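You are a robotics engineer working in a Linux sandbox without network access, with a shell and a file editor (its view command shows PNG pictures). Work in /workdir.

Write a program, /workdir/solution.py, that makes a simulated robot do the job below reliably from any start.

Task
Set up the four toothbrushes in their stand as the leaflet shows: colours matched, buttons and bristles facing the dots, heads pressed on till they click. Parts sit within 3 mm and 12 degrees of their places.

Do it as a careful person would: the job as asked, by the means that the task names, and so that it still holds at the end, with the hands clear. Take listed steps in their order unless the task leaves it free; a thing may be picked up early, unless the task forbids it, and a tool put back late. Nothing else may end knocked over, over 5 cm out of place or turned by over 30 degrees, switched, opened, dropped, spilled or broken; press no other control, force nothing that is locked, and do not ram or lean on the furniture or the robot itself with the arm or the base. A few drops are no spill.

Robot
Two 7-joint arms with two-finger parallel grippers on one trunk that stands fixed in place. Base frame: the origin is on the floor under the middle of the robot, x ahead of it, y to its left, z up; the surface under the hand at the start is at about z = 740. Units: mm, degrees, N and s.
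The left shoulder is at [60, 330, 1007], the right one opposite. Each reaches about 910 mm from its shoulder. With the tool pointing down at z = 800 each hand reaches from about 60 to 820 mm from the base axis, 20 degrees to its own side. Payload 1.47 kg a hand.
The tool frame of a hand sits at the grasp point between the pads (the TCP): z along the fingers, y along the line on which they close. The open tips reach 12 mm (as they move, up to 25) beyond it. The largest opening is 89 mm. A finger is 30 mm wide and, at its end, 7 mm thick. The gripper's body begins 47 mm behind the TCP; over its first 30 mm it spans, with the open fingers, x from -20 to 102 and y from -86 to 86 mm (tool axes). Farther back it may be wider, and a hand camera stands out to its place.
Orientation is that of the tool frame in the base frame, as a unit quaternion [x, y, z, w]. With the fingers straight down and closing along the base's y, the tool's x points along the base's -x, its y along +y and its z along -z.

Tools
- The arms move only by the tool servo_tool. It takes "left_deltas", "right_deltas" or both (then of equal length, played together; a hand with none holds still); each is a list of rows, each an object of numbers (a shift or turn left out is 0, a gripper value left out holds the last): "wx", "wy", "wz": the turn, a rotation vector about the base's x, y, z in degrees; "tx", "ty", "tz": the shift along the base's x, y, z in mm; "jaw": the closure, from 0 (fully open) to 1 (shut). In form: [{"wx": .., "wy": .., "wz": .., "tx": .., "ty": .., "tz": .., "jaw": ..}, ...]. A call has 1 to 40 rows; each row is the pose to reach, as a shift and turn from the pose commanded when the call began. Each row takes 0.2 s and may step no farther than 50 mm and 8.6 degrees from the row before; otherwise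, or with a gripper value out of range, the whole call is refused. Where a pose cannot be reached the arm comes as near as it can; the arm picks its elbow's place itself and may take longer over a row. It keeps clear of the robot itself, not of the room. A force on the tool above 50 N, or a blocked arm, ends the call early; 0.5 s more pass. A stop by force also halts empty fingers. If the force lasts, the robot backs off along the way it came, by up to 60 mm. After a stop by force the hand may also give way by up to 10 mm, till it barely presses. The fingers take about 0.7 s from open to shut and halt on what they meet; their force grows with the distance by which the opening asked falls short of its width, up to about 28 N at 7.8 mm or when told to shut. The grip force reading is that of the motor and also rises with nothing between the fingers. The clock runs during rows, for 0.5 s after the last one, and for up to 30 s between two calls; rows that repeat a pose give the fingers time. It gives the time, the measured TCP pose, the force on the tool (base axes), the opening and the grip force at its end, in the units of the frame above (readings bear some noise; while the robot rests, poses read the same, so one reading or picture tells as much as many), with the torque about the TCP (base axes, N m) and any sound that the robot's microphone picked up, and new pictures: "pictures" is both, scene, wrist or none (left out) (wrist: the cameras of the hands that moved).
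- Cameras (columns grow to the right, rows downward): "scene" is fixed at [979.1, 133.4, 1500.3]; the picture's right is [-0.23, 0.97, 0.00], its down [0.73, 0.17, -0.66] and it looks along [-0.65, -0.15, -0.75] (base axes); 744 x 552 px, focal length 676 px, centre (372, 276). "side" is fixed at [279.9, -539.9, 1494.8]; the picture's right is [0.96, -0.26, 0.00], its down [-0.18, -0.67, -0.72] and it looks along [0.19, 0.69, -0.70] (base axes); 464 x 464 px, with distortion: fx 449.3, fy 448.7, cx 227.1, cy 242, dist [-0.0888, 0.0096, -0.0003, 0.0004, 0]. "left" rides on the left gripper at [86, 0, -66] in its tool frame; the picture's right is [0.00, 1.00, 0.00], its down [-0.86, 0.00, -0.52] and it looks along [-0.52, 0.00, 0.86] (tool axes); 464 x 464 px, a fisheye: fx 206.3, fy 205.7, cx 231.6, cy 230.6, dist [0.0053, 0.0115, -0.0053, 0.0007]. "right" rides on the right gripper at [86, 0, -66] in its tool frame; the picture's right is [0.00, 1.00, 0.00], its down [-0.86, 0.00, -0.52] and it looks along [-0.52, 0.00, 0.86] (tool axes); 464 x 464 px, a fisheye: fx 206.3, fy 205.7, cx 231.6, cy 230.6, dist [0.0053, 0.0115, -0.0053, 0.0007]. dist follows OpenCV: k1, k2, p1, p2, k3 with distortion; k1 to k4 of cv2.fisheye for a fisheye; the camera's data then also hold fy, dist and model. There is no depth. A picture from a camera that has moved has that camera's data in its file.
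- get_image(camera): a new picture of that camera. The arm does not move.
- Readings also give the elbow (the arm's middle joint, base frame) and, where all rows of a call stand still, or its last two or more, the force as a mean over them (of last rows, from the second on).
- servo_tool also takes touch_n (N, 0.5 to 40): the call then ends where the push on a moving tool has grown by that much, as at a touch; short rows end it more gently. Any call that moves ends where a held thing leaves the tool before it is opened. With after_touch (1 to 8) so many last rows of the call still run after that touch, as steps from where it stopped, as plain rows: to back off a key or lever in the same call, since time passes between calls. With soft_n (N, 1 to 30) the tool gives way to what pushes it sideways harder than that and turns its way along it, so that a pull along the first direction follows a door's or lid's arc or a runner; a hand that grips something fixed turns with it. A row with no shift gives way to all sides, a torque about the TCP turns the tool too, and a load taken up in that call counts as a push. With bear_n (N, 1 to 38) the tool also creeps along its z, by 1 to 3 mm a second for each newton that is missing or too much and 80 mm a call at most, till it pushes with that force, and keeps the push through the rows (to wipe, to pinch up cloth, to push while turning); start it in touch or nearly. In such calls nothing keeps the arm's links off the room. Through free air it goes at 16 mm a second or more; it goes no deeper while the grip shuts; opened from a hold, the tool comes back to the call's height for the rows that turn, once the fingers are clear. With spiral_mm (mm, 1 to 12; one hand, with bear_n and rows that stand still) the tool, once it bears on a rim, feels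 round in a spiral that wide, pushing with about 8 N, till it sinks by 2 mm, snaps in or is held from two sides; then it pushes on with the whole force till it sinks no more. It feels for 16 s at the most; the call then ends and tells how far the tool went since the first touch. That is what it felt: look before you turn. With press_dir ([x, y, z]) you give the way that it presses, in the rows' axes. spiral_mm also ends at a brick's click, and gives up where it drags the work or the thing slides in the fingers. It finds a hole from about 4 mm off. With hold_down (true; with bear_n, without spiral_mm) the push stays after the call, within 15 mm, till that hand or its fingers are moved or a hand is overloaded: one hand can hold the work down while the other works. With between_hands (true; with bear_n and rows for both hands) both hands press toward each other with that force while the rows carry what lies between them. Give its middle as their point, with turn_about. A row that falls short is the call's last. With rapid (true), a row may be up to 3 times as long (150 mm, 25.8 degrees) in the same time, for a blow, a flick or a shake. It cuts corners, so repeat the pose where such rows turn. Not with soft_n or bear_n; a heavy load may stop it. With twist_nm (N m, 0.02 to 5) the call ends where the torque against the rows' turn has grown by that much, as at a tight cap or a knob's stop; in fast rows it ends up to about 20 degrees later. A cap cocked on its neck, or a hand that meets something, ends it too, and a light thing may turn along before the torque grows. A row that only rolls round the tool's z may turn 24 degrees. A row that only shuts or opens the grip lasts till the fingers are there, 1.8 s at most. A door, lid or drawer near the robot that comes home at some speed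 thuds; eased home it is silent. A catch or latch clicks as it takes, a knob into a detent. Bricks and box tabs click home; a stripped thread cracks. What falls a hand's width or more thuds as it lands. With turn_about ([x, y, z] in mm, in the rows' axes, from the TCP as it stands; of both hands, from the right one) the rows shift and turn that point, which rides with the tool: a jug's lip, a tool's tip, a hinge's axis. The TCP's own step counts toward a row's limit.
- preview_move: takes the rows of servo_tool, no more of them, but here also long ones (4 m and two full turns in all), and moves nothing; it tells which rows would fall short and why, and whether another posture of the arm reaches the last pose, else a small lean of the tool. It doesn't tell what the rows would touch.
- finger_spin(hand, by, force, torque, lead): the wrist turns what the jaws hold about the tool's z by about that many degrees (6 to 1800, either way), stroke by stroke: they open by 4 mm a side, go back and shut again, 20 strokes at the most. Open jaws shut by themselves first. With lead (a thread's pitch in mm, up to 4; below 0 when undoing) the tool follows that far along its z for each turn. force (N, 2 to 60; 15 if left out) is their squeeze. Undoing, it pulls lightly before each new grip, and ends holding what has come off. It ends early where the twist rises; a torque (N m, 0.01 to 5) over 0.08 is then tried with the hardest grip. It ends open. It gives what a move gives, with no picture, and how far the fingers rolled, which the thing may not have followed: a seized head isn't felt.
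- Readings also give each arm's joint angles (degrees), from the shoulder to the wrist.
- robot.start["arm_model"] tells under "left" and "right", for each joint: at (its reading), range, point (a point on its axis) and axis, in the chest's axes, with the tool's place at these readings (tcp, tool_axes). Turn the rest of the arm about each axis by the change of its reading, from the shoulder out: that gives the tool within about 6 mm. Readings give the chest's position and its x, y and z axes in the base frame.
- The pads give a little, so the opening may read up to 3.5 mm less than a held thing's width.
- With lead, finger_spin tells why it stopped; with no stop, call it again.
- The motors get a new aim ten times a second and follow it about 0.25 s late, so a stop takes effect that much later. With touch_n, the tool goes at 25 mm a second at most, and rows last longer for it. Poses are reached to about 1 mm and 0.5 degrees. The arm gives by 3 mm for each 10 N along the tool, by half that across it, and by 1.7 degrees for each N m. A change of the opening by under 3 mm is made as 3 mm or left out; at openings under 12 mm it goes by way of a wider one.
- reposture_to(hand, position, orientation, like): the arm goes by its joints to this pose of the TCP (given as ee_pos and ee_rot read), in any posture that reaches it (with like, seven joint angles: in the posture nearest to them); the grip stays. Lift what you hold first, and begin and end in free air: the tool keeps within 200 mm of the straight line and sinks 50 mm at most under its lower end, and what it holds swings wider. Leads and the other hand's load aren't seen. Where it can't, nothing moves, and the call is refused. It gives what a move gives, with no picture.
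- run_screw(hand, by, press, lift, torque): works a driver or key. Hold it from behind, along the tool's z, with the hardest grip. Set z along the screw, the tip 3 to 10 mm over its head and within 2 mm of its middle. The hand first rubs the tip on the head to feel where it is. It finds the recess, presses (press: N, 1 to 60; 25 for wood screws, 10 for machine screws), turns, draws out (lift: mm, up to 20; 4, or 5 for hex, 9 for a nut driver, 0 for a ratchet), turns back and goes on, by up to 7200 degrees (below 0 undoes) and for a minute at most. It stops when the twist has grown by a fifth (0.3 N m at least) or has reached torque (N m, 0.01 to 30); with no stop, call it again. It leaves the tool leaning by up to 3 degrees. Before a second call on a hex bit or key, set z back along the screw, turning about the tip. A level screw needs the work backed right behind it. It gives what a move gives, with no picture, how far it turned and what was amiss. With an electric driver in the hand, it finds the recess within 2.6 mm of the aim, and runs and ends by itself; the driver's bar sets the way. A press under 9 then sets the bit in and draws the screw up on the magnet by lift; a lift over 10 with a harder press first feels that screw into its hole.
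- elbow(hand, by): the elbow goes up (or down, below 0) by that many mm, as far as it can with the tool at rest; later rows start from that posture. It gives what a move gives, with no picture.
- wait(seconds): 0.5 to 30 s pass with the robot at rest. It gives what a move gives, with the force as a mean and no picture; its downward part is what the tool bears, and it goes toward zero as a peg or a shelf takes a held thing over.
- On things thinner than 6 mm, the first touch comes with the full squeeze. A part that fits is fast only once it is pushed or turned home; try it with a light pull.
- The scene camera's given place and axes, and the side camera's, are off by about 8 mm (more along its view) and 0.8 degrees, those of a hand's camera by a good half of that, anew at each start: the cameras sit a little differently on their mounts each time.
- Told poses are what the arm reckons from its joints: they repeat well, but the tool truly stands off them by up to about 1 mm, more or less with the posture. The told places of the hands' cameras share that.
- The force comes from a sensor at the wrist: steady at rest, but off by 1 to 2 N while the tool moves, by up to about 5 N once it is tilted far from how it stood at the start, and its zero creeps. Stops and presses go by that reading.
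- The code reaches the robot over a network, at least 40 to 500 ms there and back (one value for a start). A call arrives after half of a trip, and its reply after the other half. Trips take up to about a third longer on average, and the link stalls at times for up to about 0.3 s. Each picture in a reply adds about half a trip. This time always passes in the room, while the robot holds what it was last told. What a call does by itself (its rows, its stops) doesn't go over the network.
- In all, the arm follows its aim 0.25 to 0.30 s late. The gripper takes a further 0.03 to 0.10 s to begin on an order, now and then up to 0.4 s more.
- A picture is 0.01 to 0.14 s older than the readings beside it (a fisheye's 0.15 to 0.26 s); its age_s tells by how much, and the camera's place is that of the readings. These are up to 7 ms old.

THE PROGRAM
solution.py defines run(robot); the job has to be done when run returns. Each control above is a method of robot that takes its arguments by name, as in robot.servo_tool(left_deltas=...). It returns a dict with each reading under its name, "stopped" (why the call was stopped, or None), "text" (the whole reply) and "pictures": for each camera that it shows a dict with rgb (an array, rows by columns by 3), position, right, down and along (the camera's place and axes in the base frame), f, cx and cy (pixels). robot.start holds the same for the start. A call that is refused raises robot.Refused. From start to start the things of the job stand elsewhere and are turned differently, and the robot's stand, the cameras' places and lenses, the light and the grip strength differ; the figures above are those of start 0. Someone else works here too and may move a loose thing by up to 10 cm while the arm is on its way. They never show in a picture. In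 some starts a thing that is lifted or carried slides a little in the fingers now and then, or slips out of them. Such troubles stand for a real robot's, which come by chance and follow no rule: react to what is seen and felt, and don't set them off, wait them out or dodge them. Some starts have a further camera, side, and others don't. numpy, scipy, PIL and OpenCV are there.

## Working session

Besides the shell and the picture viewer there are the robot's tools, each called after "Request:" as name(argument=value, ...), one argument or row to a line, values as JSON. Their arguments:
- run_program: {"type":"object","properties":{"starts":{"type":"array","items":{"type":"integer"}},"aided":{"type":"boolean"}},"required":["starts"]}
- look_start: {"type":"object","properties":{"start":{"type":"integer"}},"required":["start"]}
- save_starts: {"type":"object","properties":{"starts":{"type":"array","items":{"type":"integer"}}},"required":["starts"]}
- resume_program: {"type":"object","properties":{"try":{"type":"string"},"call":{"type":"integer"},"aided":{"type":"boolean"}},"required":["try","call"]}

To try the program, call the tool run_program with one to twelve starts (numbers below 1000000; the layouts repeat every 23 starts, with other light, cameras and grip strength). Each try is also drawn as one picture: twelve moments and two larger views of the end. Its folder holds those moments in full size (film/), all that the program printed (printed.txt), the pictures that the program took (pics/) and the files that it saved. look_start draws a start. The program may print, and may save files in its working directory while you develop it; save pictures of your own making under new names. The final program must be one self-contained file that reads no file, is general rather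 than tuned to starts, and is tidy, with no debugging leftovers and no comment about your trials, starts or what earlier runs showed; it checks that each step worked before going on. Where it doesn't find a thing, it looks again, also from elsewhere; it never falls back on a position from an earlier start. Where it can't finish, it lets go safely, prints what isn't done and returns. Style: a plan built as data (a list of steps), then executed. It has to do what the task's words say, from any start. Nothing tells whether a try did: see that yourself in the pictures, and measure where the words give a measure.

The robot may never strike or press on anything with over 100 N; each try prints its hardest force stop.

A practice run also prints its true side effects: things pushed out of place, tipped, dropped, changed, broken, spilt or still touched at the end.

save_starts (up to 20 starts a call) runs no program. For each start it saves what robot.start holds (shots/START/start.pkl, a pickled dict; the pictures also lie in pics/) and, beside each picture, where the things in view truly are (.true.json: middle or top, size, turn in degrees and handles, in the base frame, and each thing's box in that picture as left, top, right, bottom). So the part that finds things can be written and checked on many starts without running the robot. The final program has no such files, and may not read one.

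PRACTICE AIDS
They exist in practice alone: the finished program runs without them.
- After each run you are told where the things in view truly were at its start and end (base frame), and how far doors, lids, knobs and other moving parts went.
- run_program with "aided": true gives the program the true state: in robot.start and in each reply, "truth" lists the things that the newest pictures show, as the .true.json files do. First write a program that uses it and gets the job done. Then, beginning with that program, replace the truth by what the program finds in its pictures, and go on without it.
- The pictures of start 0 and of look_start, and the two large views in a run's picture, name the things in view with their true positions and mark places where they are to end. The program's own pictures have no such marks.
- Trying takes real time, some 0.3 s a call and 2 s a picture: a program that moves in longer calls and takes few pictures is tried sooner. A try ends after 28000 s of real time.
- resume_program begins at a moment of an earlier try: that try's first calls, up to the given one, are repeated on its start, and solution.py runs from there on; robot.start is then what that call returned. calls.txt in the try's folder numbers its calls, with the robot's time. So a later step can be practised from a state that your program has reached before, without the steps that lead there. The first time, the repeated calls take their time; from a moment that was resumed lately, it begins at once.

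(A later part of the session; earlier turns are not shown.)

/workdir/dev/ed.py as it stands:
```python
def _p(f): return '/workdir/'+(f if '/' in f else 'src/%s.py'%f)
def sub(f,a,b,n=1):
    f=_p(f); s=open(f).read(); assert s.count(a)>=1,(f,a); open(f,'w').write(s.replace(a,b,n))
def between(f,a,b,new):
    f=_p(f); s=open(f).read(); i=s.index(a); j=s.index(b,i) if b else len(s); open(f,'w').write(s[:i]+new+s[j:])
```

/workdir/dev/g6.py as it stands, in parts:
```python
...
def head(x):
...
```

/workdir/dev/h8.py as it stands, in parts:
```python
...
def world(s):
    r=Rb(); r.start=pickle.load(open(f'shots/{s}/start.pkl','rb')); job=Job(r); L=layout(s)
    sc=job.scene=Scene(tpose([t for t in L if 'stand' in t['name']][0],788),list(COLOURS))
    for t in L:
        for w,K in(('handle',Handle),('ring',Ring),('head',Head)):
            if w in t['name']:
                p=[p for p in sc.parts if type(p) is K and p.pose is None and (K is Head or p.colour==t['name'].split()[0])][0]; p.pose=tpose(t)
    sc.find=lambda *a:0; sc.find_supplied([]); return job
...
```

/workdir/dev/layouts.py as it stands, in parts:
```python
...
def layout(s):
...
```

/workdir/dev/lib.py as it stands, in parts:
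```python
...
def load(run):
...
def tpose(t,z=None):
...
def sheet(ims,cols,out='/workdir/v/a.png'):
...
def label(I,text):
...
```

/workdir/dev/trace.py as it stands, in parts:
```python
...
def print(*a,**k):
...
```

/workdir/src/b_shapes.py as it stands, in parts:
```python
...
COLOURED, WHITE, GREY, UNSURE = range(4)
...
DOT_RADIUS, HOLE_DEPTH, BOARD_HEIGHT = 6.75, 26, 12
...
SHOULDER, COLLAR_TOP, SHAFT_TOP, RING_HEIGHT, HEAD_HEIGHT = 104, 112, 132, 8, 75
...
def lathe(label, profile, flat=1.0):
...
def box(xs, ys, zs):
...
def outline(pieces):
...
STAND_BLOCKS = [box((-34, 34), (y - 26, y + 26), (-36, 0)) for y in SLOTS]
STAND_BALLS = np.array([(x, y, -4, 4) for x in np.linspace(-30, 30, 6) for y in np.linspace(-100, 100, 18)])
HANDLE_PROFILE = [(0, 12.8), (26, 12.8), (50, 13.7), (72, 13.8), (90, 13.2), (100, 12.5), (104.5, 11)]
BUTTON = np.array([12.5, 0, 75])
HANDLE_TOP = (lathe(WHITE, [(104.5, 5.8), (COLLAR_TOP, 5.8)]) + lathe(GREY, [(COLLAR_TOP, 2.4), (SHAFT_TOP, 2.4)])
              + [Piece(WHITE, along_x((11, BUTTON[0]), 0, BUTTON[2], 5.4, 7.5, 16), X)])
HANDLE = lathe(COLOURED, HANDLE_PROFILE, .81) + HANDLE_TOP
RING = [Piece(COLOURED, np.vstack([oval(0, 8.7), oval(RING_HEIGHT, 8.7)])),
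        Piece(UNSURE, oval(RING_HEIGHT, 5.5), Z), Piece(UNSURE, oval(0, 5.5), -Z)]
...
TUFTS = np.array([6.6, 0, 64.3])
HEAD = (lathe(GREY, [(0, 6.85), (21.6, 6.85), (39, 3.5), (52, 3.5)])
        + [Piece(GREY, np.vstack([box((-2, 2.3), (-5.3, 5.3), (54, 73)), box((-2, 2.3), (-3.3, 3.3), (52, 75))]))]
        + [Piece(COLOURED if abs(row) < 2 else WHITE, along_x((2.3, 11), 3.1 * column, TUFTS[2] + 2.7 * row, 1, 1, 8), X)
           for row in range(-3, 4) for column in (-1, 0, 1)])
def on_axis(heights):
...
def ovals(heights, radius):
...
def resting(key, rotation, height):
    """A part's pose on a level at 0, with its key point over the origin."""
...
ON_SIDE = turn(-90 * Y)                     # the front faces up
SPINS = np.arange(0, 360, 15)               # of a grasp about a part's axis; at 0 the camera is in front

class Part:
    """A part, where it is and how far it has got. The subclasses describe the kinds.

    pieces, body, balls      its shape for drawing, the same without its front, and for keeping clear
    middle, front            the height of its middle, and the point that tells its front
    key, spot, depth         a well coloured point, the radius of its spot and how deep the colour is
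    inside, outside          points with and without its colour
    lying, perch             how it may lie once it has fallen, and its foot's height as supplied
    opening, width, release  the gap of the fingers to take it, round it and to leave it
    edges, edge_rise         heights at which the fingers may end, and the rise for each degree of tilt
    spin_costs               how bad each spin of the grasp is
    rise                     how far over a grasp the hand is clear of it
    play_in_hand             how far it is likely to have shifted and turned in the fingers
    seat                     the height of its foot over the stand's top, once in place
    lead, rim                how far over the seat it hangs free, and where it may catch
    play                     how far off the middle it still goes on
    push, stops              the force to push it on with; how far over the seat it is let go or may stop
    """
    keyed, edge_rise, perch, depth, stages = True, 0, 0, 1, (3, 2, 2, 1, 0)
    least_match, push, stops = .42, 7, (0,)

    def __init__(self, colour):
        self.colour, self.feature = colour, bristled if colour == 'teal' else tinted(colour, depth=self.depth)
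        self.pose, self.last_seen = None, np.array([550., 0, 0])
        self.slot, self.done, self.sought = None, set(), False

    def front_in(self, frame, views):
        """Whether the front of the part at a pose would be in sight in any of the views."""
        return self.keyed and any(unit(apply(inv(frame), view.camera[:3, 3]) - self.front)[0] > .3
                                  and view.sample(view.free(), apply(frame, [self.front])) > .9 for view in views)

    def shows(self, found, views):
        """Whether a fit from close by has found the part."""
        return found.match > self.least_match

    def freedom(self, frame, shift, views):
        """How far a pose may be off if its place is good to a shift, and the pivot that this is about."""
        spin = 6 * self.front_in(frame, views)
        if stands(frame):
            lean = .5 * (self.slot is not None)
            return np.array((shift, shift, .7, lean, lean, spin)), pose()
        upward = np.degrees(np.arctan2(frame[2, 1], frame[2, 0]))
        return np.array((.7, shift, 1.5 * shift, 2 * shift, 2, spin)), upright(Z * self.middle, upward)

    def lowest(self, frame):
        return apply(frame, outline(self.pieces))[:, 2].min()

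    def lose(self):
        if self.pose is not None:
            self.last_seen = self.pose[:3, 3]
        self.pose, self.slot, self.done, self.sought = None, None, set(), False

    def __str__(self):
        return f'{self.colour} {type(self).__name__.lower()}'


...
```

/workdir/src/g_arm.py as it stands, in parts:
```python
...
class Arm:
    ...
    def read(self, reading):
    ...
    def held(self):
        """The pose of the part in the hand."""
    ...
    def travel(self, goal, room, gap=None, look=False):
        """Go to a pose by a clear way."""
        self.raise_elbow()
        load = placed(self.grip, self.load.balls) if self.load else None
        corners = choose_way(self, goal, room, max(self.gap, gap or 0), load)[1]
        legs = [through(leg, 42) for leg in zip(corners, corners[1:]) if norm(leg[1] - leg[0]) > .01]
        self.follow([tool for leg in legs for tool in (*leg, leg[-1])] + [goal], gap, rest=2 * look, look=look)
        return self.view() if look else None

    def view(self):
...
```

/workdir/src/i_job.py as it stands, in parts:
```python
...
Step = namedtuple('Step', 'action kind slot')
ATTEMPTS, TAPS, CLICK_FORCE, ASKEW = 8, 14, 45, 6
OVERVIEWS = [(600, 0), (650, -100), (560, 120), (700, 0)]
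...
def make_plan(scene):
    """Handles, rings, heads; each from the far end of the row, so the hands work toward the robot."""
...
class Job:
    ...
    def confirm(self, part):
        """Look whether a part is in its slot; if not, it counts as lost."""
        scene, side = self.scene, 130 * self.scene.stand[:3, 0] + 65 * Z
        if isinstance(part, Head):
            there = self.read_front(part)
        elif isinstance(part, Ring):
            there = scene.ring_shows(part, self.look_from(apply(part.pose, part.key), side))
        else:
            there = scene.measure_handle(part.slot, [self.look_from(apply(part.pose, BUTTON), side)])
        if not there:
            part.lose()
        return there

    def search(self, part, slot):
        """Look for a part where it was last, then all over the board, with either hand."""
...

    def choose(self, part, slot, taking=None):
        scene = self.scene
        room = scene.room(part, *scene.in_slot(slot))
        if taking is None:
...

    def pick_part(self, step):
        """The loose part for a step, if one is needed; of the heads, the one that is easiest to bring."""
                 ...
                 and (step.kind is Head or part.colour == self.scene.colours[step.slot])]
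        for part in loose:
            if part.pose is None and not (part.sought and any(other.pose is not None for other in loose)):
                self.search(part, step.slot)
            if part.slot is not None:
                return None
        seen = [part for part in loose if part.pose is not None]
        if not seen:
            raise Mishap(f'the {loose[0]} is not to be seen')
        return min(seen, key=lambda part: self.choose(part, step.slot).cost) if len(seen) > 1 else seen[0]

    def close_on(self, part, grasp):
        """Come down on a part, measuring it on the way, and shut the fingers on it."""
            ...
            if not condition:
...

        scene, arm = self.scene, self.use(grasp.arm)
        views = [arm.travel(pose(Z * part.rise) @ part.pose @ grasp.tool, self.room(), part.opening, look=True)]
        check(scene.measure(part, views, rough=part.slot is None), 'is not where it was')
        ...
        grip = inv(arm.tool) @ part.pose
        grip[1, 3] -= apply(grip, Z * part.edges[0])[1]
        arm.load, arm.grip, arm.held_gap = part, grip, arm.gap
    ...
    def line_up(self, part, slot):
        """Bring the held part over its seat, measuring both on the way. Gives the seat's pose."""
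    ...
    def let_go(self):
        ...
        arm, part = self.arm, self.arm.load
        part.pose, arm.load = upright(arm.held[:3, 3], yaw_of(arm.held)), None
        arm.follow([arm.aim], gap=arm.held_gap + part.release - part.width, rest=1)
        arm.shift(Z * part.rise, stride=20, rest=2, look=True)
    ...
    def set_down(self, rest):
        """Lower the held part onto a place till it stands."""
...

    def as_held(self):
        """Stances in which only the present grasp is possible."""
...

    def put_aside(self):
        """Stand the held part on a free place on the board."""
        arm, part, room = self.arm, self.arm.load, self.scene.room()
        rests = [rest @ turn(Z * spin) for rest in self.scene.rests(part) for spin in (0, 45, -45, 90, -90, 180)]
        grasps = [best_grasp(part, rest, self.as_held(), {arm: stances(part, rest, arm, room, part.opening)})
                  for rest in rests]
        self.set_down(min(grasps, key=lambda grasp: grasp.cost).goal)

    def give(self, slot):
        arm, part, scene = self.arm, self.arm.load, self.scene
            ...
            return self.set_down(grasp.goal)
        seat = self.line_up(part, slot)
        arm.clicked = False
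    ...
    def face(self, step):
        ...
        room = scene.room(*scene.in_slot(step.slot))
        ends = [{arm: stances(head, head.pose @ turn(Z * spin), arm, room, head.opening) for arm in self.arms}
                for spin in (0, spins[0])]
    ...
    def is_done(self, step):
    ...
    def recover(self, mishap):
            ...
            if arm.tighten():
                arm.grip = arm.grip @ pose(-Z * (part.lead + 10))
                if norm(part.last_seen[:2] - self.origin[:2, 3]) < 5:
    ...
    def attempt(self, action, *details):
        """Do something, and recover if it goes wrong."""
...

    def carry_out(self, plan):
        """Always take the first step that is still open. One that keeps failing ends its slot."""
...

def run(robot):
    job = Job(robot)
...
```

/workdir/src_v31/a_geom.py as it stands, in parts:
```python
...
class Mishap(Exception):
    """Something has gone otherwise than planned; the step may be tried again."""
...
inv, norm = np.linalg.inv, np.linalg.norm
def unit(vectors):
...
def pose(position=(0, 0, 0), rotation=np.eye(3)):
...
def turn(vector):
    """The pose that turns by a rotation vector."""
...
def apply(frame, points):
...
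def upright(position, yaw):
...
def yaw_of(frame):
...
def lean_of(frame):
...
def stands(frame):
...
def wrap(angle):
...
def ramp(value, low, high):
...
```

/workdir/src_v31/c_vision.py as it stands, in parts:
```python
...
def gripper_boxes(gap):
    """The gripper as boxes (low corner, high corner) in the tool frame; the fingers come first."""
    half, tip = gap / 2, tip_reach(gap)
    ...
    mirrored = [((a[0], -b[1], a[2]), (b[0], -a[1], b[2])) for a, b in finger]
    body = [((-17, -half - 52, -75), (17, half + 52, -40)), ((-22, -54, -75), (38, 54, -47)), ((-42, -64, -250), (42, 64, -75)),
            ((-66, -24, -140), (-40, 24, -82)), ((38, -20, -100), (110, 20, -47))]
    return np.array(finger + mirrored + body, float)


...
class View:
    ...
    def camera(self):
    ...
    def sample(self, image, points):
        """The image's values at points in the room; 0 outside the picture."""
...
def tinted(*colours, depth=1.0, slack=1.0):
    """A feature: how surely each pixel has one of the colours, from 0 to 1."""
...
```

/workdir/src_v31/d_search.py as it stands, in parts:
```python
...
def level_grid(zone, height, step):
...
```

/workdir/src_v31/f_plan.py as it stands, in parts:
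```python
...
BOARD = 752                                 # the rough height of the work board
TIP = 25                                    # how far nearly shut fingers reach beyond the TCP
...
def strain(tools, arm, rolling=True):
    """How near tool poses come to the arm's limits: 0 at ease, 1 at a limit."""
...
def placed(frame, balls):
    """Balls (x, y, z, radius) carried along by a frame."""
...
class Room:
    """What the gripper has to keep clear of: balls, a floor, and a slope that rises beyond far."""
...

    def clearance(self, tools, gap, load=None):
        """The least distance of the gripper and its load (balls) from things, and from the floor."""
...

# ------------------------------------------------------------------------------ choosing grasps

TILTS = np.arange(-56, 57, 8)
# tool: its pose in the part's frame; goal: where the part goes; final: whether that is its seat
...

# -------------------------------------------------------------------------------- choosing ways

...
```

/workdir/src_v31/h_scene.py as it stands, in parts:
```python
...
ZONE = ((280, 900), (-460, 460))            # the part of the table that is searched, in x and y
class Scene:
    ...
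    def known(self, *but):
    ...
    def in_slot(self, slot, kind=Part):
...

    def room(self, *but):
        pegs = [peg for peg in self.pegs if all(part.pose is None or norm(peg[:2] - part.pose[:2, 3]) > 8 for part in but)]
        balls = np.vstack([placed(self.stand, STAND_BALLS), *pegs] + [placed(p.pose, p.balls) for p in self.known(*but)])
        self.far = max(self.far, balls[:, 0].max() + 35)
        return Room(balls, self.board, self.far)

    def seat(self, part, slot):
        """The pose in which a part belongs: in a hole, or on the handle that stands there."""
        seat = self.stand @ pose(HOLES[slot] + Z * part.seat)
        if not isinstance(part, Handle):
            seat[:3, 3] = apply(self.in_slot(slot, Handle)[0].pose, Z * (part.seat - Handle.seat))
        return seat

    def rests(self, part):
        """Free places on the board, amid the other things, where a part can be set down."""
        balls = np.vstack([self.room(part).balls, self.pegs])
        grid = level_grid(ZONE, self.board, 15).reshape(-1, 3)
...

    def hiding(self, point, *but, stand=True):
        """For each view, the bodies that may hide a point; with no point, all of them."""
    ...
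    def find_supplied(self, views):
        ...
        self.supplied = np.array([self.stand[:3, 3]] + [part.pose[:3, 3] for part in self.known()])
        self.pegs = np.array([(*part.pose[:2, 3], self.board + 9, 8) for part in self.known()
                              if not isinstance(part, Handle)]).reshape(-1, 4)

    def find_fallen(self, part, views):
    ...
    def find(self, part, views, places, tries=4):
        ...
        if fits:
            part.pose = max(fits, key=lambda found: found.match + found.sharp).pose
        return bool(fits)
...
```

View /workdir/v/a.png

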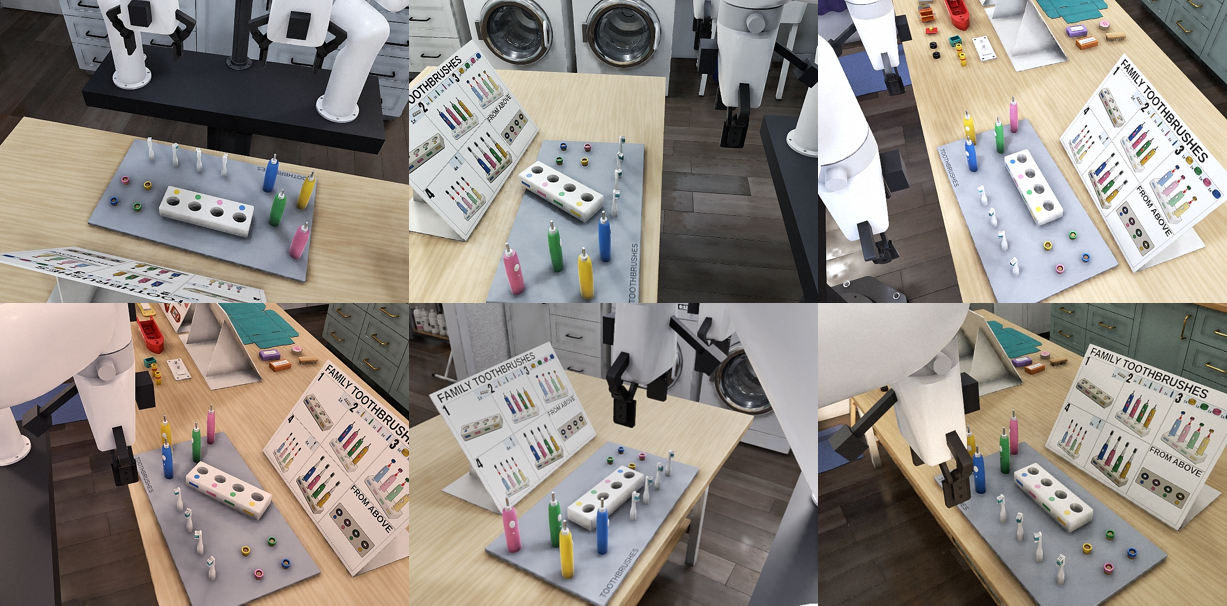

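```bash
cd /workdir && cp -r src src_v32
cat > /tmp/e1.py <<'EOF'
exec(open('/workdir/dev/ed.py').read())
# ---- shapes
sub('b_shapes',"""STAND_BALLS = np.array([(x, y, -4, 4) for x in np.linspace(-30, 30, 6) for y in np.linspace(-100, 100, 18)])
""","""STAND_BALLS = np.array([(x, y, z, 4) for x, y, z in box(np.linspace(-30, 30, 6), np.linspace(-100, 100, 18), (-4, -24))
                        if z == -4 or abs(x) == 30 or abs(y) == 100])
""")
between('b_shapes',"class Part:",None,'''class Part:
    """A part, where it is and how far it has got. The subclasses describe the kinds.

    pieces, body, balls      its shape for drawing, the same without its front, and for keeping clear
    middle, front            the height of its middle, and the point that tells its front
    key, spot, depth         a well coloured point, the radius of its spot and how deep the colour is
    inside, outside          points with and without its colour
    lying                    how it may lie once it has fallen
    peg, perch               balls for the peg on which it is supplied, and its foot's height on that
    opening, width, release  the gap of the fingers to take it, round it and to leave it
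    edges, edge_rise         heights at which the fingers may end, and the rise for each degree of tilt
    waists, bites            where the fingers may cross it as it lies, and how far beyond its axis they end
    spin_costs               how bad each spin of the grasp is
    rise                     how far over a grasp the hand is clear of it
    play_in_hand             how far it is likely to have shifted and turned in the fingers
    seat                     the height of its foot over the stand's top, once in place
    lead, rim                how far over the seat it hangs free, and where it may catch
    play                     how far off the middle it still goes on
    push, stops              the force to push it on with; how far over the seat it is let go or may stop
    """
    keyed, edge_rise, peg, perch, depth, stages = True, 0, (), 0, 1, (3, 2, 2, 1, 0)
    least_match, push, stops = .42, 7, (0,)

    def __init__(self, colour):
        self.colour, self.feature = colour, bristled if colour == 'teal' else tinted(colour, depth=self.depth)
        self.pose, self.last_seen = None, np.array([550., 0, 0])
        self.slot, self.done = None, set()
        self.sure = False                   # whether its pose is good enough to take it
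        self.strayed = False                # whether it has had to be searched for
        self.failed = []                    # tool poses at which it could not be taken

    @property
    def gap(self):
        """The gap of the fingers to take it; a stray part may lie close to other things."""
        return self.release if self.strayed else self.opening

    def front_in(self, frame, views):
        """Whether the front of the part at a pose would be in sight in any of the views."""
        return self.keyed and any(unit(apply(inv(frame), view.camera[:3, 3]) - self.front)[0] > .3
                                  and view.sample(view.free(), apply(frame, [self.front])) > .9 for view in views)

    def shows(self, found, views):
        """Whether a fit from close by has found the part."""
        return found.match > self.least_match

    def freedom(self, frame, shift, views):
        """How far a pose may be off if its place is good to a shift, and the pivot that this is about.

        It takes several views to tell the height and the slant of a part that lies on something.
        """
        spin, askew = 6 * self.front_in(frame, views), self.strayed and len(views) > 2
        if stands(frame):
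            lean = 8 if askew else .5 * (self.slot is not None)
            return np.array((shift, shift, 4 if askew else .7, lean, lean, spin)), pose(Z * self.middle * askew)
        upward = np.degrees(np.arctan2(frame[2, 1], frame[2, 0]))
        return (np.array((4 if askew else .7, shift, 1.5 * shift, 2 * shift, 8 if askew else 2, spin)),
                upright(Z * self.middle, upward))

    def lowest(self, frame):
        return apply(frame, outline(self.pieces))[:, 2].min()

    def doubt(self):
        """It has to be looked for; till then the hands keep clear of where it was."""
        if self.pose is not None:
            self.last_seen = apply(self.pose, Z * self.middle)
        self.sure, self.slot, self.done = False, None, set()

    def lose(self):
        self.doubt()
        self.pose = None

    def __str__(self):
        return f'{self.colour} {type(self).__name__.lower()}'


class Handle(Part):
    pieces, body, middle, key, spot = HANDLE, lathe(COLOURED, HANDLE_PROFILE, .95) + HANDLE_TOP[:2], 52, 50 * Z, 12
    balls = np.array([(0, 0, z, 14) for z in range(12, 100, 10)] + [(0, 0, 106, 8), (0, 0, 119, 4), (0, 0, 128, 4)])
    inside, outside = on_axis(range(8, 100, 12)), [ovals((20, 50, 80), 26), on_axis((-12, 122))]
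    lying = [resting(z * Z, ON_SIDE, 11) for z in range(10, 100, 8)]
    opening, width, release, edges, edge_rise, rise = 50, 27, 39, (87,), .1, 62
    waists, bites = range(4, 101, 12), (8.5, 4)
    spin_costs = np.where(SPINS % 90, np.inf, .3 * (SPINS > 0))
    play_in_hand = (1, 0, 1, 0, 0, 0)
    seat, lead, rim, play = -HOLE_DEPTH, HOLE_DEPTH, HOLE_DEPTH, 1.5
    front = BUTTON


class Ring(Part):
    pieces, body, middle, key, spot, depth = RING, RING, 4, 5 * Z, 13, .8
    balls = np.array([(0, 0, 4, 9.5)])
    inside, outside = ovals((3, 7), 7.3), [ovals((4,), 17), on_axis((25, 35, 45))]
    lying, peg, perch = [resting(4 * Z, ON_SIDE, 8.7)], [(0, 0, 4, 7.5), (0, 0, 9, 5)], 8
    opening, width, release, edges, edge_rise, rise, keyed = 35, 17.3, 27, (1, 3), 1 / 16, 58, False
    waists, bites = (-5, 4, 13), (6.5, 3.5)
    play_in_hand = (1, .4, .4, 0, 0, 0)
    seat, lead, rim, play = SHOULDER - HOLE_DEPTH, SHAFT_TOP - SHOULDER, RING_HEIGHT, 1.1


class Head(Part):
    pieces, body, middle, key, spot, depth = HEAD, HEAD[:3], 30, TUFTS, 6, .45
    balls = np.array([(0, 0, z, 7) for z in (6, 15, 24)] + [(0, 0, z, 5) for z in (33, 41, 49)]
                     + [(4, 0, z, 9) for z in (59, 68)])
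    inside, outside = box((4, 9), (-2.5, 2.5), (62, 66)), [ovals((64,), 22)]
    lying = [resting(TUFTS, ON_SIDE @ turn(Z * roll), 6.85) for roll in (-100, -50, 0, 50, 100)]
    peg = [(0, 0, 4, 3), (0, 0, 10, 3)]
    opening, width, release, edges, rise = 35, 13.7, 30, (9, 13, 16), 80
    waists, bites = (-4, 6, 16, 26), (5, 3.2)
    spin_costs = np.interp(abs(wrap(SPINS)), (15, 30, 45, 135, 150, 180), (0, .5, 8, 8, 1.5, 1))  # bristles off the pads
    play_in_hand = (1, .4, .4, .7, 1, 1.5)
    seat, lead, rim, play = COLLAR_TOP - HOLE_DEPTH, SHAFT_TOP - COLLAR_TOP, SHAFT_TOP - COLLAR_TOP, .7
    least_match, stages, push, stops, front = .3, (0, 0, 0, 0), 16, (8, 13.5), TUFTS

    def shows(self, found, views):
        return found.sharp > .4 and (found.match > self.least_match or not self.front_in(found.pose, views))
''')
# ---- gripper
sub('c_vision','''    body = [((-17, -half - 52, -75), (17, half + 52, -40)), ((-22, -54, -75), (38, 54, -47)), ((-42, -64, -250), (42, 64, -75)),
            ((-66, -24, -140), (-40, 24, -82)), ((38, -20, -100), (110, 20, -47))]
    return np.array(finger + mirrored + body, float)
''','''    between = [((-15, -half, -47), (15, half, tip))]
    body = [((-17, -half - 52, -75), (17, half + 52, -40)), ((-22, -54, -75), (38, 54, -47)),
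            ((-42, -64, -250), (42, 64, -75)), ((-66, -24, -140), (-40, 24, -82)), ((38, -20, -100), (110, 20, -47))]
    return np.vstack([finger, mirrored, between, np.add(body, [[-4], [4]])])
''')
sub('c_vision','''"""The gripper as boxes (low corner, high corner) in the tool frame; the fingers come first."""''','''"""The gripper as boxes (low corner, high corner) in the tool frame: the fingers, the room
    between them and, with a margin, the body."""''')
# ---- planner
between('f_plan',"TILTS = np.arange","# -------------------------------------------------------------------------------- choosing ways",'''TILTS, PINCH_TILTS = range(-56, 57, 8), range(56, 125, 17)
# tool: its pose in the part's frame; goal: where the part goes; final: whether that is its seat
Grasp = namedtuple('Grasp', 'cost arm spin hold tool goal final')
NO_GRASP = Grasp(np.inf, *[None] * 6)


@functools.cache
def holds(kind):
    """The ways to hold a part, as tool poses before any spin about its axis, and their costs.

    The pads stay parallel to the axis, and the tool may tilt about the line on which they close.
    The fingers' end crosses the axis at an edge height, so far off the middle of their width;
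    or, to pinch a lying part, the fingers come from the side at one of its waists.
    """
    def hold(height, tilt, offset, bite):
        return pose(Z * height) @ turn(Y * tilt) @ turn(X * 180) @ pose((offset, 0, bite - TIP))

    tools, costs = [], []
    for tilt, (rank, edge), offset in itertools.product(TILTS, enumerate(kind.edges), (0, -6, 6, -10, 10)):
        tools.append(hold(edge + kind.edge_rise * abs(tilt), tilt, offset, 0))
        costs.append(abs(tilt) / 12 + (tilt / 24) ** 4 + abs(offset / 6) ** 5 + .6 * rank)
    for tilt, side, waist, (rank, bite) in itertools.product(PINCH_TILTS, (1, -1), kind.waists, enumerate(kind.bites)):
        cosine, sine = np.cos(np.radians(tilt)), np.sin(np.radians(tilt))
        tools.append(hold(waist, tilt * side, 0, (bite - 15 * abs(cosine)) / sine))
        costs.append(38 + abs(waist - kind.middle) / 12 + 4 * rank)
    return np.array(tools), np.array(costs)


def stances(part, frame, arm, room, gap):
    """The cost of each spin and hold for a hand that comes straight down on a part's pose."""
    shapes, costs = holds(type(part))
    tools = frame @ np.array([turn(Z * spin) for spin in SPINS])[:, None] @ shapes
    cost, askew = np.full(tools.shape[:2], np.inf), abs(tools[..., 2, 1])
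    possible = (askew < .28) & (tools[..., 2, 2] < -.5)
    effort = np.maximum(strain(tools[possible], arm), strain(pose(Z * part.rise) @ tools[possible], arm))
    possible[possible], effort = effort < 1, effort[effort < 1]
    if possible.any():
        things, floor = room.clearance(tools[possible], gap)
        cost[possible] = np.where((things > 1) & (floor > .5), 16 * ramp(things, 15, 0) ** 3 + ramp(floor, 3, 0), np.inf)
        cost[possible] += 4 * effort ** 2
    for failed in part.failed:
        cost += 50 * (norm((tools - failed) * (60, 60, 60, 1), axis=(-2, -1)) < 24)
    return cost + 20 * askew + costs


def best_grasp(part, goal, taking, giving, final=True):
    """The cheapest grasp, from each arm's stances at the part and at its goal.

    A part with a front has to arrive at its seat turned as given; otherwise any spin will do.
    """
    apart = abs(wrap(SPINS[:, None] - SPINS))
    pairing = apart / 180
    if part.keyed:
        pairing = np.where(apart == 0, part.spin_costs, np.inf) if final else pairing + np.fmin(part.spin_costs, 8)[:, None]
    grasps = []
    for arm in taking:
        cost = taking[arm][:, None] + giving[arm] + pairing[..., None]
        take, give, hold = np.unravel_index(cost.argmin(), cost.shape)
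        grasps.append(Grasp(cost.min(), arm, take, hold, turn(Z * SPINS[take]) @ holds(type(part))[0][hold],
                            goal @ turn(Z * (SPINS[give] - SPINS[take])), final))
    return min(grasps, key=lambda grasp: grasp.cost)


def relay_grasp(part, taking, room, rests, beds):
    """The grasp by which a part is stood on one of the rests; failing that, laid on one of the beds,
    from where it can be stood up."""
    def onto(frame):
        giving = {arm: stances(part, frame, arm, room, part.release) for arm in taking}
        grasp = best_grasp(part, frame, taking, giving, final=False)
        erecting = holds(type(part))[0][:, 2, 2] < -.5
        onward = 0 if stands(frame) else min(cost[:, erecting].min() for cost in giving.values())
        return grasp._replace(cost=grasp.cost + onward)

    best = min([NO_GRASP, *map(onto, rests)], key=lambda grasp: grasp.cost)
    return min([best, *map(onto, beds if best.cost > 120 else [])], key=lambda grasp: grasp.cost)


''')
# ---- scene
between('h_scene',"    def room(self, *but):","    def seat(self",'''    def room(self, *but):
        standing = [part.pose[:2, 3] for part in but if part.pose is not None and stands(part.pose)]
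        pegs = [peg for peg in self.pegs if all(norm(peg[:2] - foot) > 8 for foot in standing)]
        balls = np.vstack([placed(self.stand, STAND_BALLS), *pegs] + [placed(p.pose, p.balls) for p in self.known(*but)])
        self.far = max(self.far, balls[:, 0].max() + 35)
        return Room(balls, self.board, self.far)

    def room_round(self, part):
        """The room for a hand that takes a part, which may lie on the table beside the board."""
        self.room()
        room, lowest = self.room(part), part.lowest(part.pose)
        if apply(part.pose, Z * part.middle)[2] - lowest < part.width / 2 + 2:
            room.floor = min(room.floor, lowest)
        return room

''')
between('h_scene',"    def rests(self, part):","    def hiding(self",'''    def free_places(self, part, attitudes, count):
        """Poses of a part on the board, amid the other things: the freest, and unlike each other."""
        balls = np.vstack([self.room(part).balls, self.pegs])
        border = cv2.convexHull(self.supplied[:, :2].astype(np.float32))
        grid = level_grid(ZONE, self.board, 6)
        free = np.zeros(grid.shape[:2])
        for index, point in zip(np.ndindex(free.shape), grid.reshape(-1, 3)):
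            if (inside := cv2.pointPolygonTest(border, tuple(point[:2]), True) + 25) > 0:
                free[index] = min(5 * inside, (norm(point[:2] - balls[:, :2], axis=1) - balls[:, 3]).min())
        frames = np.array([pose(point) @ attitude for point in grid[::2, ::2][free[::2, ::2] > 20] for attitude in attitudes])
        axes = frames[:, None, :2, 3] + part.balls[:, 2:3] * frames[:, None, :2, 2]
        column, row = np.moveaxis(np.round((axes - grid[0, 0, :2]) / 6).astype(int), -1, 0)
        spare = (free[row.clip(0, len(free) - 1), column.clip(0, free.shape[1] - 1)] - part.balls[:, 3]).min(1)
        kept = []
        for index in np.argsort(-spare)[:(spare > 8).sum()]:
            if len(kept) < count and all(norm(axes[index] - axes[other], axis=-1).max() > 45 for other in kept):
                kept.append(index)
        return frames[kept]

    def rests(self, part):
        """Where a part can be stood, turned as the stand is."""
        return self.free_places(part, [upright(0 * Z, yaw_of(self.stand))], 12)

    def beds(self, part):
        """Where a part can be laid."""
        lying = resting(Z * part.middle, ON_SIDE, part.lying[0][2, 3])
        return self.free_places(part, [turn(Z * yaw) @ lying for yaw in range(0, 360, 20)], 60)

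''')
sub('h_scene','''        self.pegs = np.array([(*part.pose[:2, 3], self.board + 9, 8) for part in self.known()
                              if not isinstance(part, Handle)]).reshape(-1, 4)
''','''        self.pegs = np.reshape([np.add(ball, (*part.pose[:2, 3], self.board, 0))
                                for part in self.known() for ball in part.peg], (-1, 4))
''')
# ---- job
between('i_job',"    def choose(self, part","    def pick_part(self",'''    def ways_to_take(self, part):
        """Each arm's stances at a part; for one in the hand, only the present grasp."""
        if part is self.arm.load:
            cost = np.full((len(SPINS), len(holds(type(part))[1])), np.inf)
            cost[self.grasp.spin, self.grasp.hold] = 0
            return {self.arm: cost}
        room = self.scene.room_round(part)
        return {arm: stances(part, part.pose, arm, room, part.gap) + (arm is not self.arm) for arm in self.arms}

    def choose(self, part, slot=None):
        """The grasp that brings a part to its slot, or else to a place from where it can get there."""
        scene, taking = self.scene, self.ways_to_take(part)
        direct = NO_GRASP
        if slot is not None:
            seat, room = scene.seat(part, slot), scene.room(part, *scene.in_slot(slot))
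            direct = best_grasp(part, seat, taking, {arm: stances(part, seat, arm, room, part.release) for arm in taking})
            if direct.cost < 120 and (part.pose is None or lean_of(part.pose) < 5 or isinstance(part, Head)):
                return direct
        relay = relay_grasp(part, taking, scene.room(part), scene.rests(part), scene.beds(part))
        return relay if np.isfinite(relay.cost) else direct

''')
between('i_job',"    def as_held(self):","    def give(self",'''    def put_aside(self):
        """Set the held part down on a free place on the board."""
        grasp = self.choose(self.arm.load)
        self.set_down(grasp.goal if np.isfinite(grasp.cost) else self.origin)

''')
EOF
python3 /tmp/e1.py && time python3 dev/h8.py 2>&1 | sed 's/\[[^]]*\]//g' | cut -c1-150
```

```text
0: l90/0 l90/0 l90/0 l90/0 l135/8 l15/0 r330/8 l210/0 l30/0 l150/8 l30/16 r330/8
1: r90/24 l270/24 l270/16 l0/0 r75/16 r300/16 r75/8 r105/0 r330/16RELAY r330/16 r330/16 l30/16
2: l180/8 l180/8 l90/8 l90/0 r285/16 r315/8 r135/0 r105/16 l195/16 l210/16!12 r330/16 l30/16
3: l0/0 l90/0 l90/0 l90/0 l45/0 l135/8 l120/8 r90/0 l30/0 l30/8 l270/8 r330/8
4: l90/0 l90/0 l90/8 r270/0 r270/8 r105/0 r330/8 r210/0 l210/8 l30/16 r330/8 r150/8
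5: l90/0 l90/0 l90/0 l90/0 l135/16 l135/8 r270/8 r135/8 l210/8 l90/8 l255/8 l90/0!13
6: l0/0 l90/0 l90/0 l90/0 l195/8 r330/8 r315/8 r330/8 l15/8 r330/16 l210/8 l30/16
7: r180/16 r180/16 l180/16 l90/8 r285/8 r240/16 r270/16 r240/16 r330/16 r135/16!18 l150/16 l150/24!12
8: r180/8 l90/8 l90/0 l90/0 r210/0 r240/8 r285/8 r255/16 r330/8 r255/0 r330/16 l150/16
9: l90/0 l90/0 l90/0 l90/0 l135/8 l45/0 l60/8 l210/0 l30/0 l150/8 l30/16 r330/8
10: l0/8 l90/0 l90/0 l90/0 r330/16 r105/8 r75/0 r90/0 l30/8 r330/16 r300/16!15 r345/24
11: r180/8 r270/8 l90/0 l90/0 r75/0 r75/0 r75/0 r240/0 r330/8 r210/8 r330/16 l330/16
12: l90/0 l90/0 l90/0 l90/0 l135/8 l45/0 r330/8 l210/0 l30/0 l150/8 l30/16 r330/8
13: r90/0 l270/8 l270/0 r90/0 r60/0 r210/8 r105/0 r75/0 r330/8 l30/16 l30/16 r330/8
14: l90/0 l90/0 l90/0 l90/0 r315/8 r105/0 r330/8 r210/0 l30/0 l150/8 l30/16 r330/8
15: r90/0 l270/16 l90/8 l90/0 r75/0 r75/0 r120/8 r90/16 r330/8 r150/8 r75/0 r330/8
16: l0/0 l270/0 l270/0 r90/0 r120/8 r90/0 r75/0 r330/0 l30/0 r330/16 r285/16!13 r345/24
17: l0/8 l90/0 l90/0 l90/0 r210/0 r330/8 r315/8 r330/8 r330/8 l210/8 r330/16 l210/8
18: l0/0 l270/0 l270/0 l270/0 l180/8 l240/0 l45/16 l135/0 l30/8 l150/8 l30/16 l30/24
19: r180/8 r270/16 r270/24!13 r270/8 r210/0 r240/8 r270/8 r240/8 r330/8 r255/0!12 r330/16 r240/8!18
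20: r90/0 r270/0 r270/16 r90/0 r75/0 r105/8 r60/0 r75/0 r30/0 r270/0 r210/8 r210/8
21: r270/0 l270/0 l270/0 r90/0 r75/0 r225/8 r105/0 r75/0 r330/8 r330/8 l30/16 l30/16
22: r180/16 l90/24 l180/16 l90/8 r285/8 r240/16 r270/16 r240/16 r330/16 r150/16!18 l150/16 l150/16
real	7m45.043s
user	7m25.122s
sys	0m18.495s
```

```bash
cd /workdir && cat > /tmp/e2.py <<'EOF'
exec(open('/workdir/dev/ed.py').read())
between('f_plan',"    def clearance(self","# ------------------------------------------------------------------------------ choosing grasps",'''    def clearance(self, tools, gap, load=()):
        """The least distance of the gripper and its load (balls) from things, up to 30, and from the floor."""
        boxes, tcps = gripper_boxes(gap), tools[:, None, :3, 3]
        own = np.vstack([(*corner, 0) for low, high in boxes for corner in box(*zip(low, high))] + [*load])
        local = (self.balls[:, :3] - tcps) @ tools[:, :3, :3]
        near = ((local > own[:, :3].min(0) - 55) & (local < own[:, :3].max(0) + 55)).all(-1)
        close = local[near]
        apart = np.full(near.shape, np.inf)
        apart[near] = np.min([norm(close - close.clip(low, high), axis=-1) for low, high in boxes]
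                             + [norm(close - ball[:3], axis=-1) - ball[3] for ball in load], 0)
        points = own[:, :3] @ tools[:, :3, :3].transpose(0, 2, 1) + tcps
        slope = .8 * (self.far - points[..., 0]) + .6 * (points[..., 2] - BOARD) - own[:, 3]
        things = np.hstack([apart - self.balls[:, 3], slope]).min(1, initial=30)
        return things, (points[..., 2] - self.floor - own[:, 3]).min(1)


''')
sub('g_arm',"load = placed(self.grip, self.load.balls) if self.load else None","load = placed(self.grip, self.load.balls) if self.load else ()")
sub('c_vision',"np.add(body, [[-4], [4]])","np.add(body, [[-3], [3]])")
sub('f_plan',"16 * ramp(things, 15, 0) ** 3","16 * ramp(things, 13, 0) ** 3")
sub('f_plan',"onward = 0 if stands(frame) else min(","onward = 40 if stands(frame) else 120 + min(")
sub('f_plan',"beds if best.cost > 120 else []","beds if best.cost > 240 else []")
EOF
python3 /tmp/e2.py && time python3 dev/h8.py 1 7 10 19 2>&1 | sed 's/\[[^]]*\]//g' | cut -c1-150; python3 -m cProfile -s cumtime dev/h8.py 3 | head -24 | cut -c1-130
```

```text
1: r90/24 l270/24 l270/16 l0/0 r255/16 r300/16 r195/8 r90/0 r330/16 r330/16 l30/24!12 l30/16
7: r180/16 r180/16 l180/16 l90/8 r285/8 r240/16 r270/16 r240/16 r330/8 r150/16!15 l150/16 l150/24!12
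10: l0/8 l90/0 l90/0 l90/0 r330/16 r105/8 r75/0 r90/0 l30/8 l30/8 l285/8!15 r330/8
19: r180/8 r270/16 r270/24 r270/8 r210/0 r240/8 r270/8 r240/8 r330/8 r210/0 r330/16 r240/8!17
3: [l-2,48,218]l0/0 [l13,43,199]l90/0 [l-16,46,199]l90/0 [l-7,34,178]l90/0 l45/0 l135/8 l120/8 r90/0 [r-13,47,171]l30/0[l4,70!!,80
         997062 function calls (980796 primitive calls) in 10.310 seconds

   Ordered by: cumulative time

   ncalls  tottime  percall  cumtime  percall filename:lineno(function)
    520/1    0.005    0.000   10.311   10.311 {built-in method builtins.exec}
        1    0.001    0.001   10.311   10.311 h8.py:1(<module>)
       21    0.001    0.000    9.584    0.456 i_job.py:152(choose)
       84    0.128    0.002    9.536    0.114 f_plan.py:93(stances)
      108    2.105    0.019    8.749    0.081 f_plan.py:47(clearance)
       21    0.001    0.000    6.624    0.315 i_job.py:143(ways_to_take)
10206/10161    0.001    0.000    5.350    0.001 {built-in method builtins.min}
       12    0.000    0.000    5.349    0.446 i_job.py:164(pick_part)
        9    0.000    0.000    5.349    0.594 i_job.py:176(<lambda>)
     8190    3.960    0.000    3.960    0.000 {method 'reduce' of 'numpy.ufunc' objects}
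     6468    0.717    0.000    3.617    0.001 _linalg.py:2623(norm)
     2760    0.004    0.000    2.242    0.001 {method 'clip' of 'numpy.ndarray' objects}
     2865    2.238    0.001    2.238    0.001 _methods.py:98(_clip)
       71    0.003    0.000    1.147    0.016 __init__.py:1(<module>)
      216    0.194    0.001    0.777    0.004 f_plan.py:8(posture)
      192    0.008    0.000    0.721    0.004 f_plan.py:24(strain)
      108    0.001    0.000    0.532    0.005 {method 'all' of 'numpy.ndarray' objects}
      108    0.000    0.000    0.532    0.005 _methods.py:66(_all)
real	0m46.151s
user	0m43.378s
sys	0m2.916s
```

```bash
cd /workdir && cat > /tmp/e3.py <<'EOF'
exec(open('/workdir/dev/ed.py').read())
sub('b_shapes',"""        self.strayed = False                # whether it has had to be searched for
""","""        self.sought = False                 # whether it has been searched for since it was last in doubt
        self.strayed = False                # whether it has ever been searched for
""")
sub('b_shapes',"self.sure, self.slot, self.done = False, None, set()","self.sure, self.sought, self.slot, self.done = False, False, None, set()")
between('i_job',"        for part in loose:\n","    def close_on(",'''        for part in loose:
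            if not part.sure and not (part.sought and any(other.sure for other in loose)):
                self.search(part, step.slot)
            if part.slot is not None:
                return None
        seen = [part for part in loose if part.sure]
        if not seen:
            raise Mishap(f'the {loose[0]} is not to be seen')
        return min(seen, key=lambda part: self.choose(part, step.slot).cost + 100 * len(part.failed)) if seen[1:] else seen[0]

''')
sub('i_job','''                part.lose()
                raise Mishap(f'the {part} {trouble}')
''','''                part.failed.append(part.pose @ grasp.tool)
                part.doubt()
                raise Mishap(f'the {part} {trouble}')
''')
sub('i_job',"self.room(), part.opening, look=True)]","self.room(), part.gap, look=True)]")
sub('i_job',"grip[1, 3] -= apply(grip, Z * part.edges[0])[1]","grip[1, 3] -= apply(grip, Z * apply(grasp.tool, Z * TIP)[2])[1]")
sub('i_job','''            part.lose()
            raise Mishap(f'the front of''','''            part.doubt()
            raise Mishap(f'the front of''')
sub('i_job','''            part.lose()
            raise Mishap(f'no grasp brings''','''            part.doubt()
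            raise Mishap(f'no grasp brings''')
sub('i_job',"        part.pose, arm.load = upright(arm.held[:3, 3], yaw_of(arm.held)), None\n",
"""        part.sure, arm.load = stands(arm.held), None
        part.pose = upright(arm.held[:3, 3], yaw_of(arm.held)) if part.sure else arm.held
        part.last_seen = apply(part.pose, Z * part.middle)
""")
between('i_job',"    def put_aside(self):","        seat = self.line_up(part, slot)",'''    def put_aside(self):
        """Set the held part down on a free place on the board, or else where it was."""
        grasp = self.choose(self.arm.load)
        self.set_down(grasp.goal if np.isfinite(grasp.cost) else self.origin)

    def give(self, slot):
        arm, part, scene = self.arm, self.arm.load, self.scene
        if not self.grasp.final:
            return self.set_down(self.grasp.goal)
        grasp = self.choose(part, slot)
        if not grasp.final:
            return self.put_aside()
        self.grasp = grasp._replace(tool=self.grasp.tool)
''')
sub('i_job',"arm, room, head.opening) for arm","arm, room, head.gap) for arm")
sub('i_job',"arm.grip = arm.grip @ pose(-Z * (part.lead + 10))","arm.grip = inv(arm.tool) @ pose(-Z * (part.lead + 10)) @ arm.held")
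between('i_job',"    def carry_out(self","def run(robot)",'''    def next_step(self, plan, attempts, allowed):
        """The first open step; a slot waits once one of its steps has used up its attempts."""
        waiting = set()
        for step in plan:
            if step.slot not in waiting and not self.is_done(step):
                if attempts[step] < allowed:
                    return step
                waiting.add(step.slot)

    def carry_out(self, plan):
        """Work through the plan, then come back to what had to wait."""
        attempts = dict.fromkeys(plan, 0)
        for allowed in ATTEMPTS:
            while step := self.next_step(plan, attempts, allowed):
                attempts[step] += 1
                self.attempt(getattr(self, step.action), step)
                if self.arm.load and self.next_step(plan, attempts, allowed) != step:
                    self.attempt(self.put_aside)
                    if self.arm.load:
                        return


''')
sub('i_job',"ATTEMPTS, TAPS, CLICK_FORCE, ASKEW = 8, 14, 45, 6","ATTEMPTS = (7, 12, 16)                      # allowed for a step by the end of each round\nTAPS, CLICK_FORCE, ASKEW = 14, 45, 6")
sub('h_scene',"part.pose = max(fits, key=lambda found: found.match + found.sharp).pose","part.pose, part.sure = max(fits, key=lambda found: found.match + found.sharp).pose, True")
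sub('dev/h8.py',"p.pose=tpose(t)","p.pose=tpose(t); p.sure=True")
EOF
python3 /tmp/e3.py; cat > dev/fallplan.py <<'EOF'
# offline: random falls, can the planner get the part back?  usage: kind n [seed]
exec(open('dev/h8.py').read().split("if __name__")[0])
K=dict(handle=Handle,ring=Ring,head=Head)[sys.argv[1]]; rng=np.random.default_rng(int(sys.argv[3]) if sys.argv[3:] else 0)
from collections import Counter
C=Counter(); ims=[]
for n in range(int(sys.argv[2])):
    s=int(rng.integers(23)); job=world(s); sc=job.scene; steps=[st for st in make_plan(sc) if st.action=='put']
    k=[i for i,st in enumerate(steps) if st.kind is K][rng.integers(4)]
    for st in steps[:k+1]:
        p=[p for p in sc.parts if type(p) is st.kind and p.slot is None and (st.kind is Head or p.colour==sc.colours[st.slot])]; p=p[rng.integers(len(p))]
        if st is not steps[k]: p.pose=sc.seat(p,st.slot); p.slot=st.slot
    bt=[t for t in layout(s) if 'board' in t['name']] ; B=tpose(bt[0]) if bt else None
    a,b=p.pose[:3,3],sc.seat(p,st.slot)[:3,3]; p.pose=None; others=sc.room().balls; p.strayed=True
    while True:
        c=a+(b-a)*rng.uniform(0,1)+rng.normal(0,55 if K is Handle else 30,3); c[2]=752
        att=pose() if K is Ring else resting(Z*p.middle,ON_SIDE@turn(Z*(rng.choice((0,180)) if K is Handle else rng.uniform(-100,100))),p.lying[0][2,3])
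        F=upright(c,rng.uniform(0,360))@att; own=placed(F,p.balls)
        if B is not None:
            on=(abs(apply(inv(B),own[:,:3])[:,:2])<(140,250)).all(1)
            if not on.any():
                if c[0]<B[0,3] and abs(apply(inv(B),c)[1])<250: continue
                F[2,3]-=12
            elif on.mean()<.6: continue
        if own[:,0].max()>sc.far+35: continue
        if (norm(own[:,None,:3]-others[:,:3],axis=-1)-own[:,None,3]-others[:,3]).min()>-1 and not (abs(apply(inv(sc.stand),own[:,:3])[:,:2])<(34,104)).all(1).any(): break
    p.pose=F; chain=[]; F0=F; t0=time.time()
    for _ in range(4):
        g=job.choose(p,st.slot)
        chain.append('none' if np.isinf(g.cost) else 'seat' if g.final else 'rest' if stands(g.goal) else 'bed')
        if chain[-1] in('none','seat'): break
        p.pose=g.goal
    C[' '.join(chain)]+=1
    if chain[-1]!='seat':
        I=np.full((220,320,3),255,np.uint8); P=lambda p:(int(160-p[1]/2),int(400-p[0]/2))
        for b in sc.room(p).balls: cv2.circle(I,P(b),int(b[3]/2),(200,0,0))
        for b in placed(F0,p.balls): cv2.circle(I,P(b),int(b[3]/2),(0,160,0))
        for b in placed(p.pose,p.balls): cv2.circle(I,P(b),int(b[3]/2),(0,0,160))
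        ims.append(label(I,f'{n} s{s} '+' '.join(chain)))
print(sys.argv[1],dict(C),time.time()-t0)
if ims: sheet(ims[:12],4,f'/workdir/v/{sys.argv[1]}.png')
EOF
(OMP_NUM_THREADS=1 timeout 560 python3 dev/fallplan.py handle 50 & OMP_NUM_THREADS=1 timeout 560 python3 dev/fallplan.py ring 80; wait)
```

```text
ring {'seat': 64, 'none': 16} 4.147242784500122
handle {'bed rest seat': 18, 'rest seat': 27, 'none': 4, 'bed rest rest seat': 1} 1.2640743255615234
```

```bash
cd /workdir && python3 -c "
import cv2,numpy as np
a,b=cv2.imread('v/handle.png'),cv2.imread('v/ring.png'); w=max(a.shape[1],b.shape[1]); cv2.imwrite('v/a.png',np.vstack([np.pad(x,((0,0),(0,w-x.shape[1]),(0,0))) for x in (a,b)]))"
```

```text
(no output)
```

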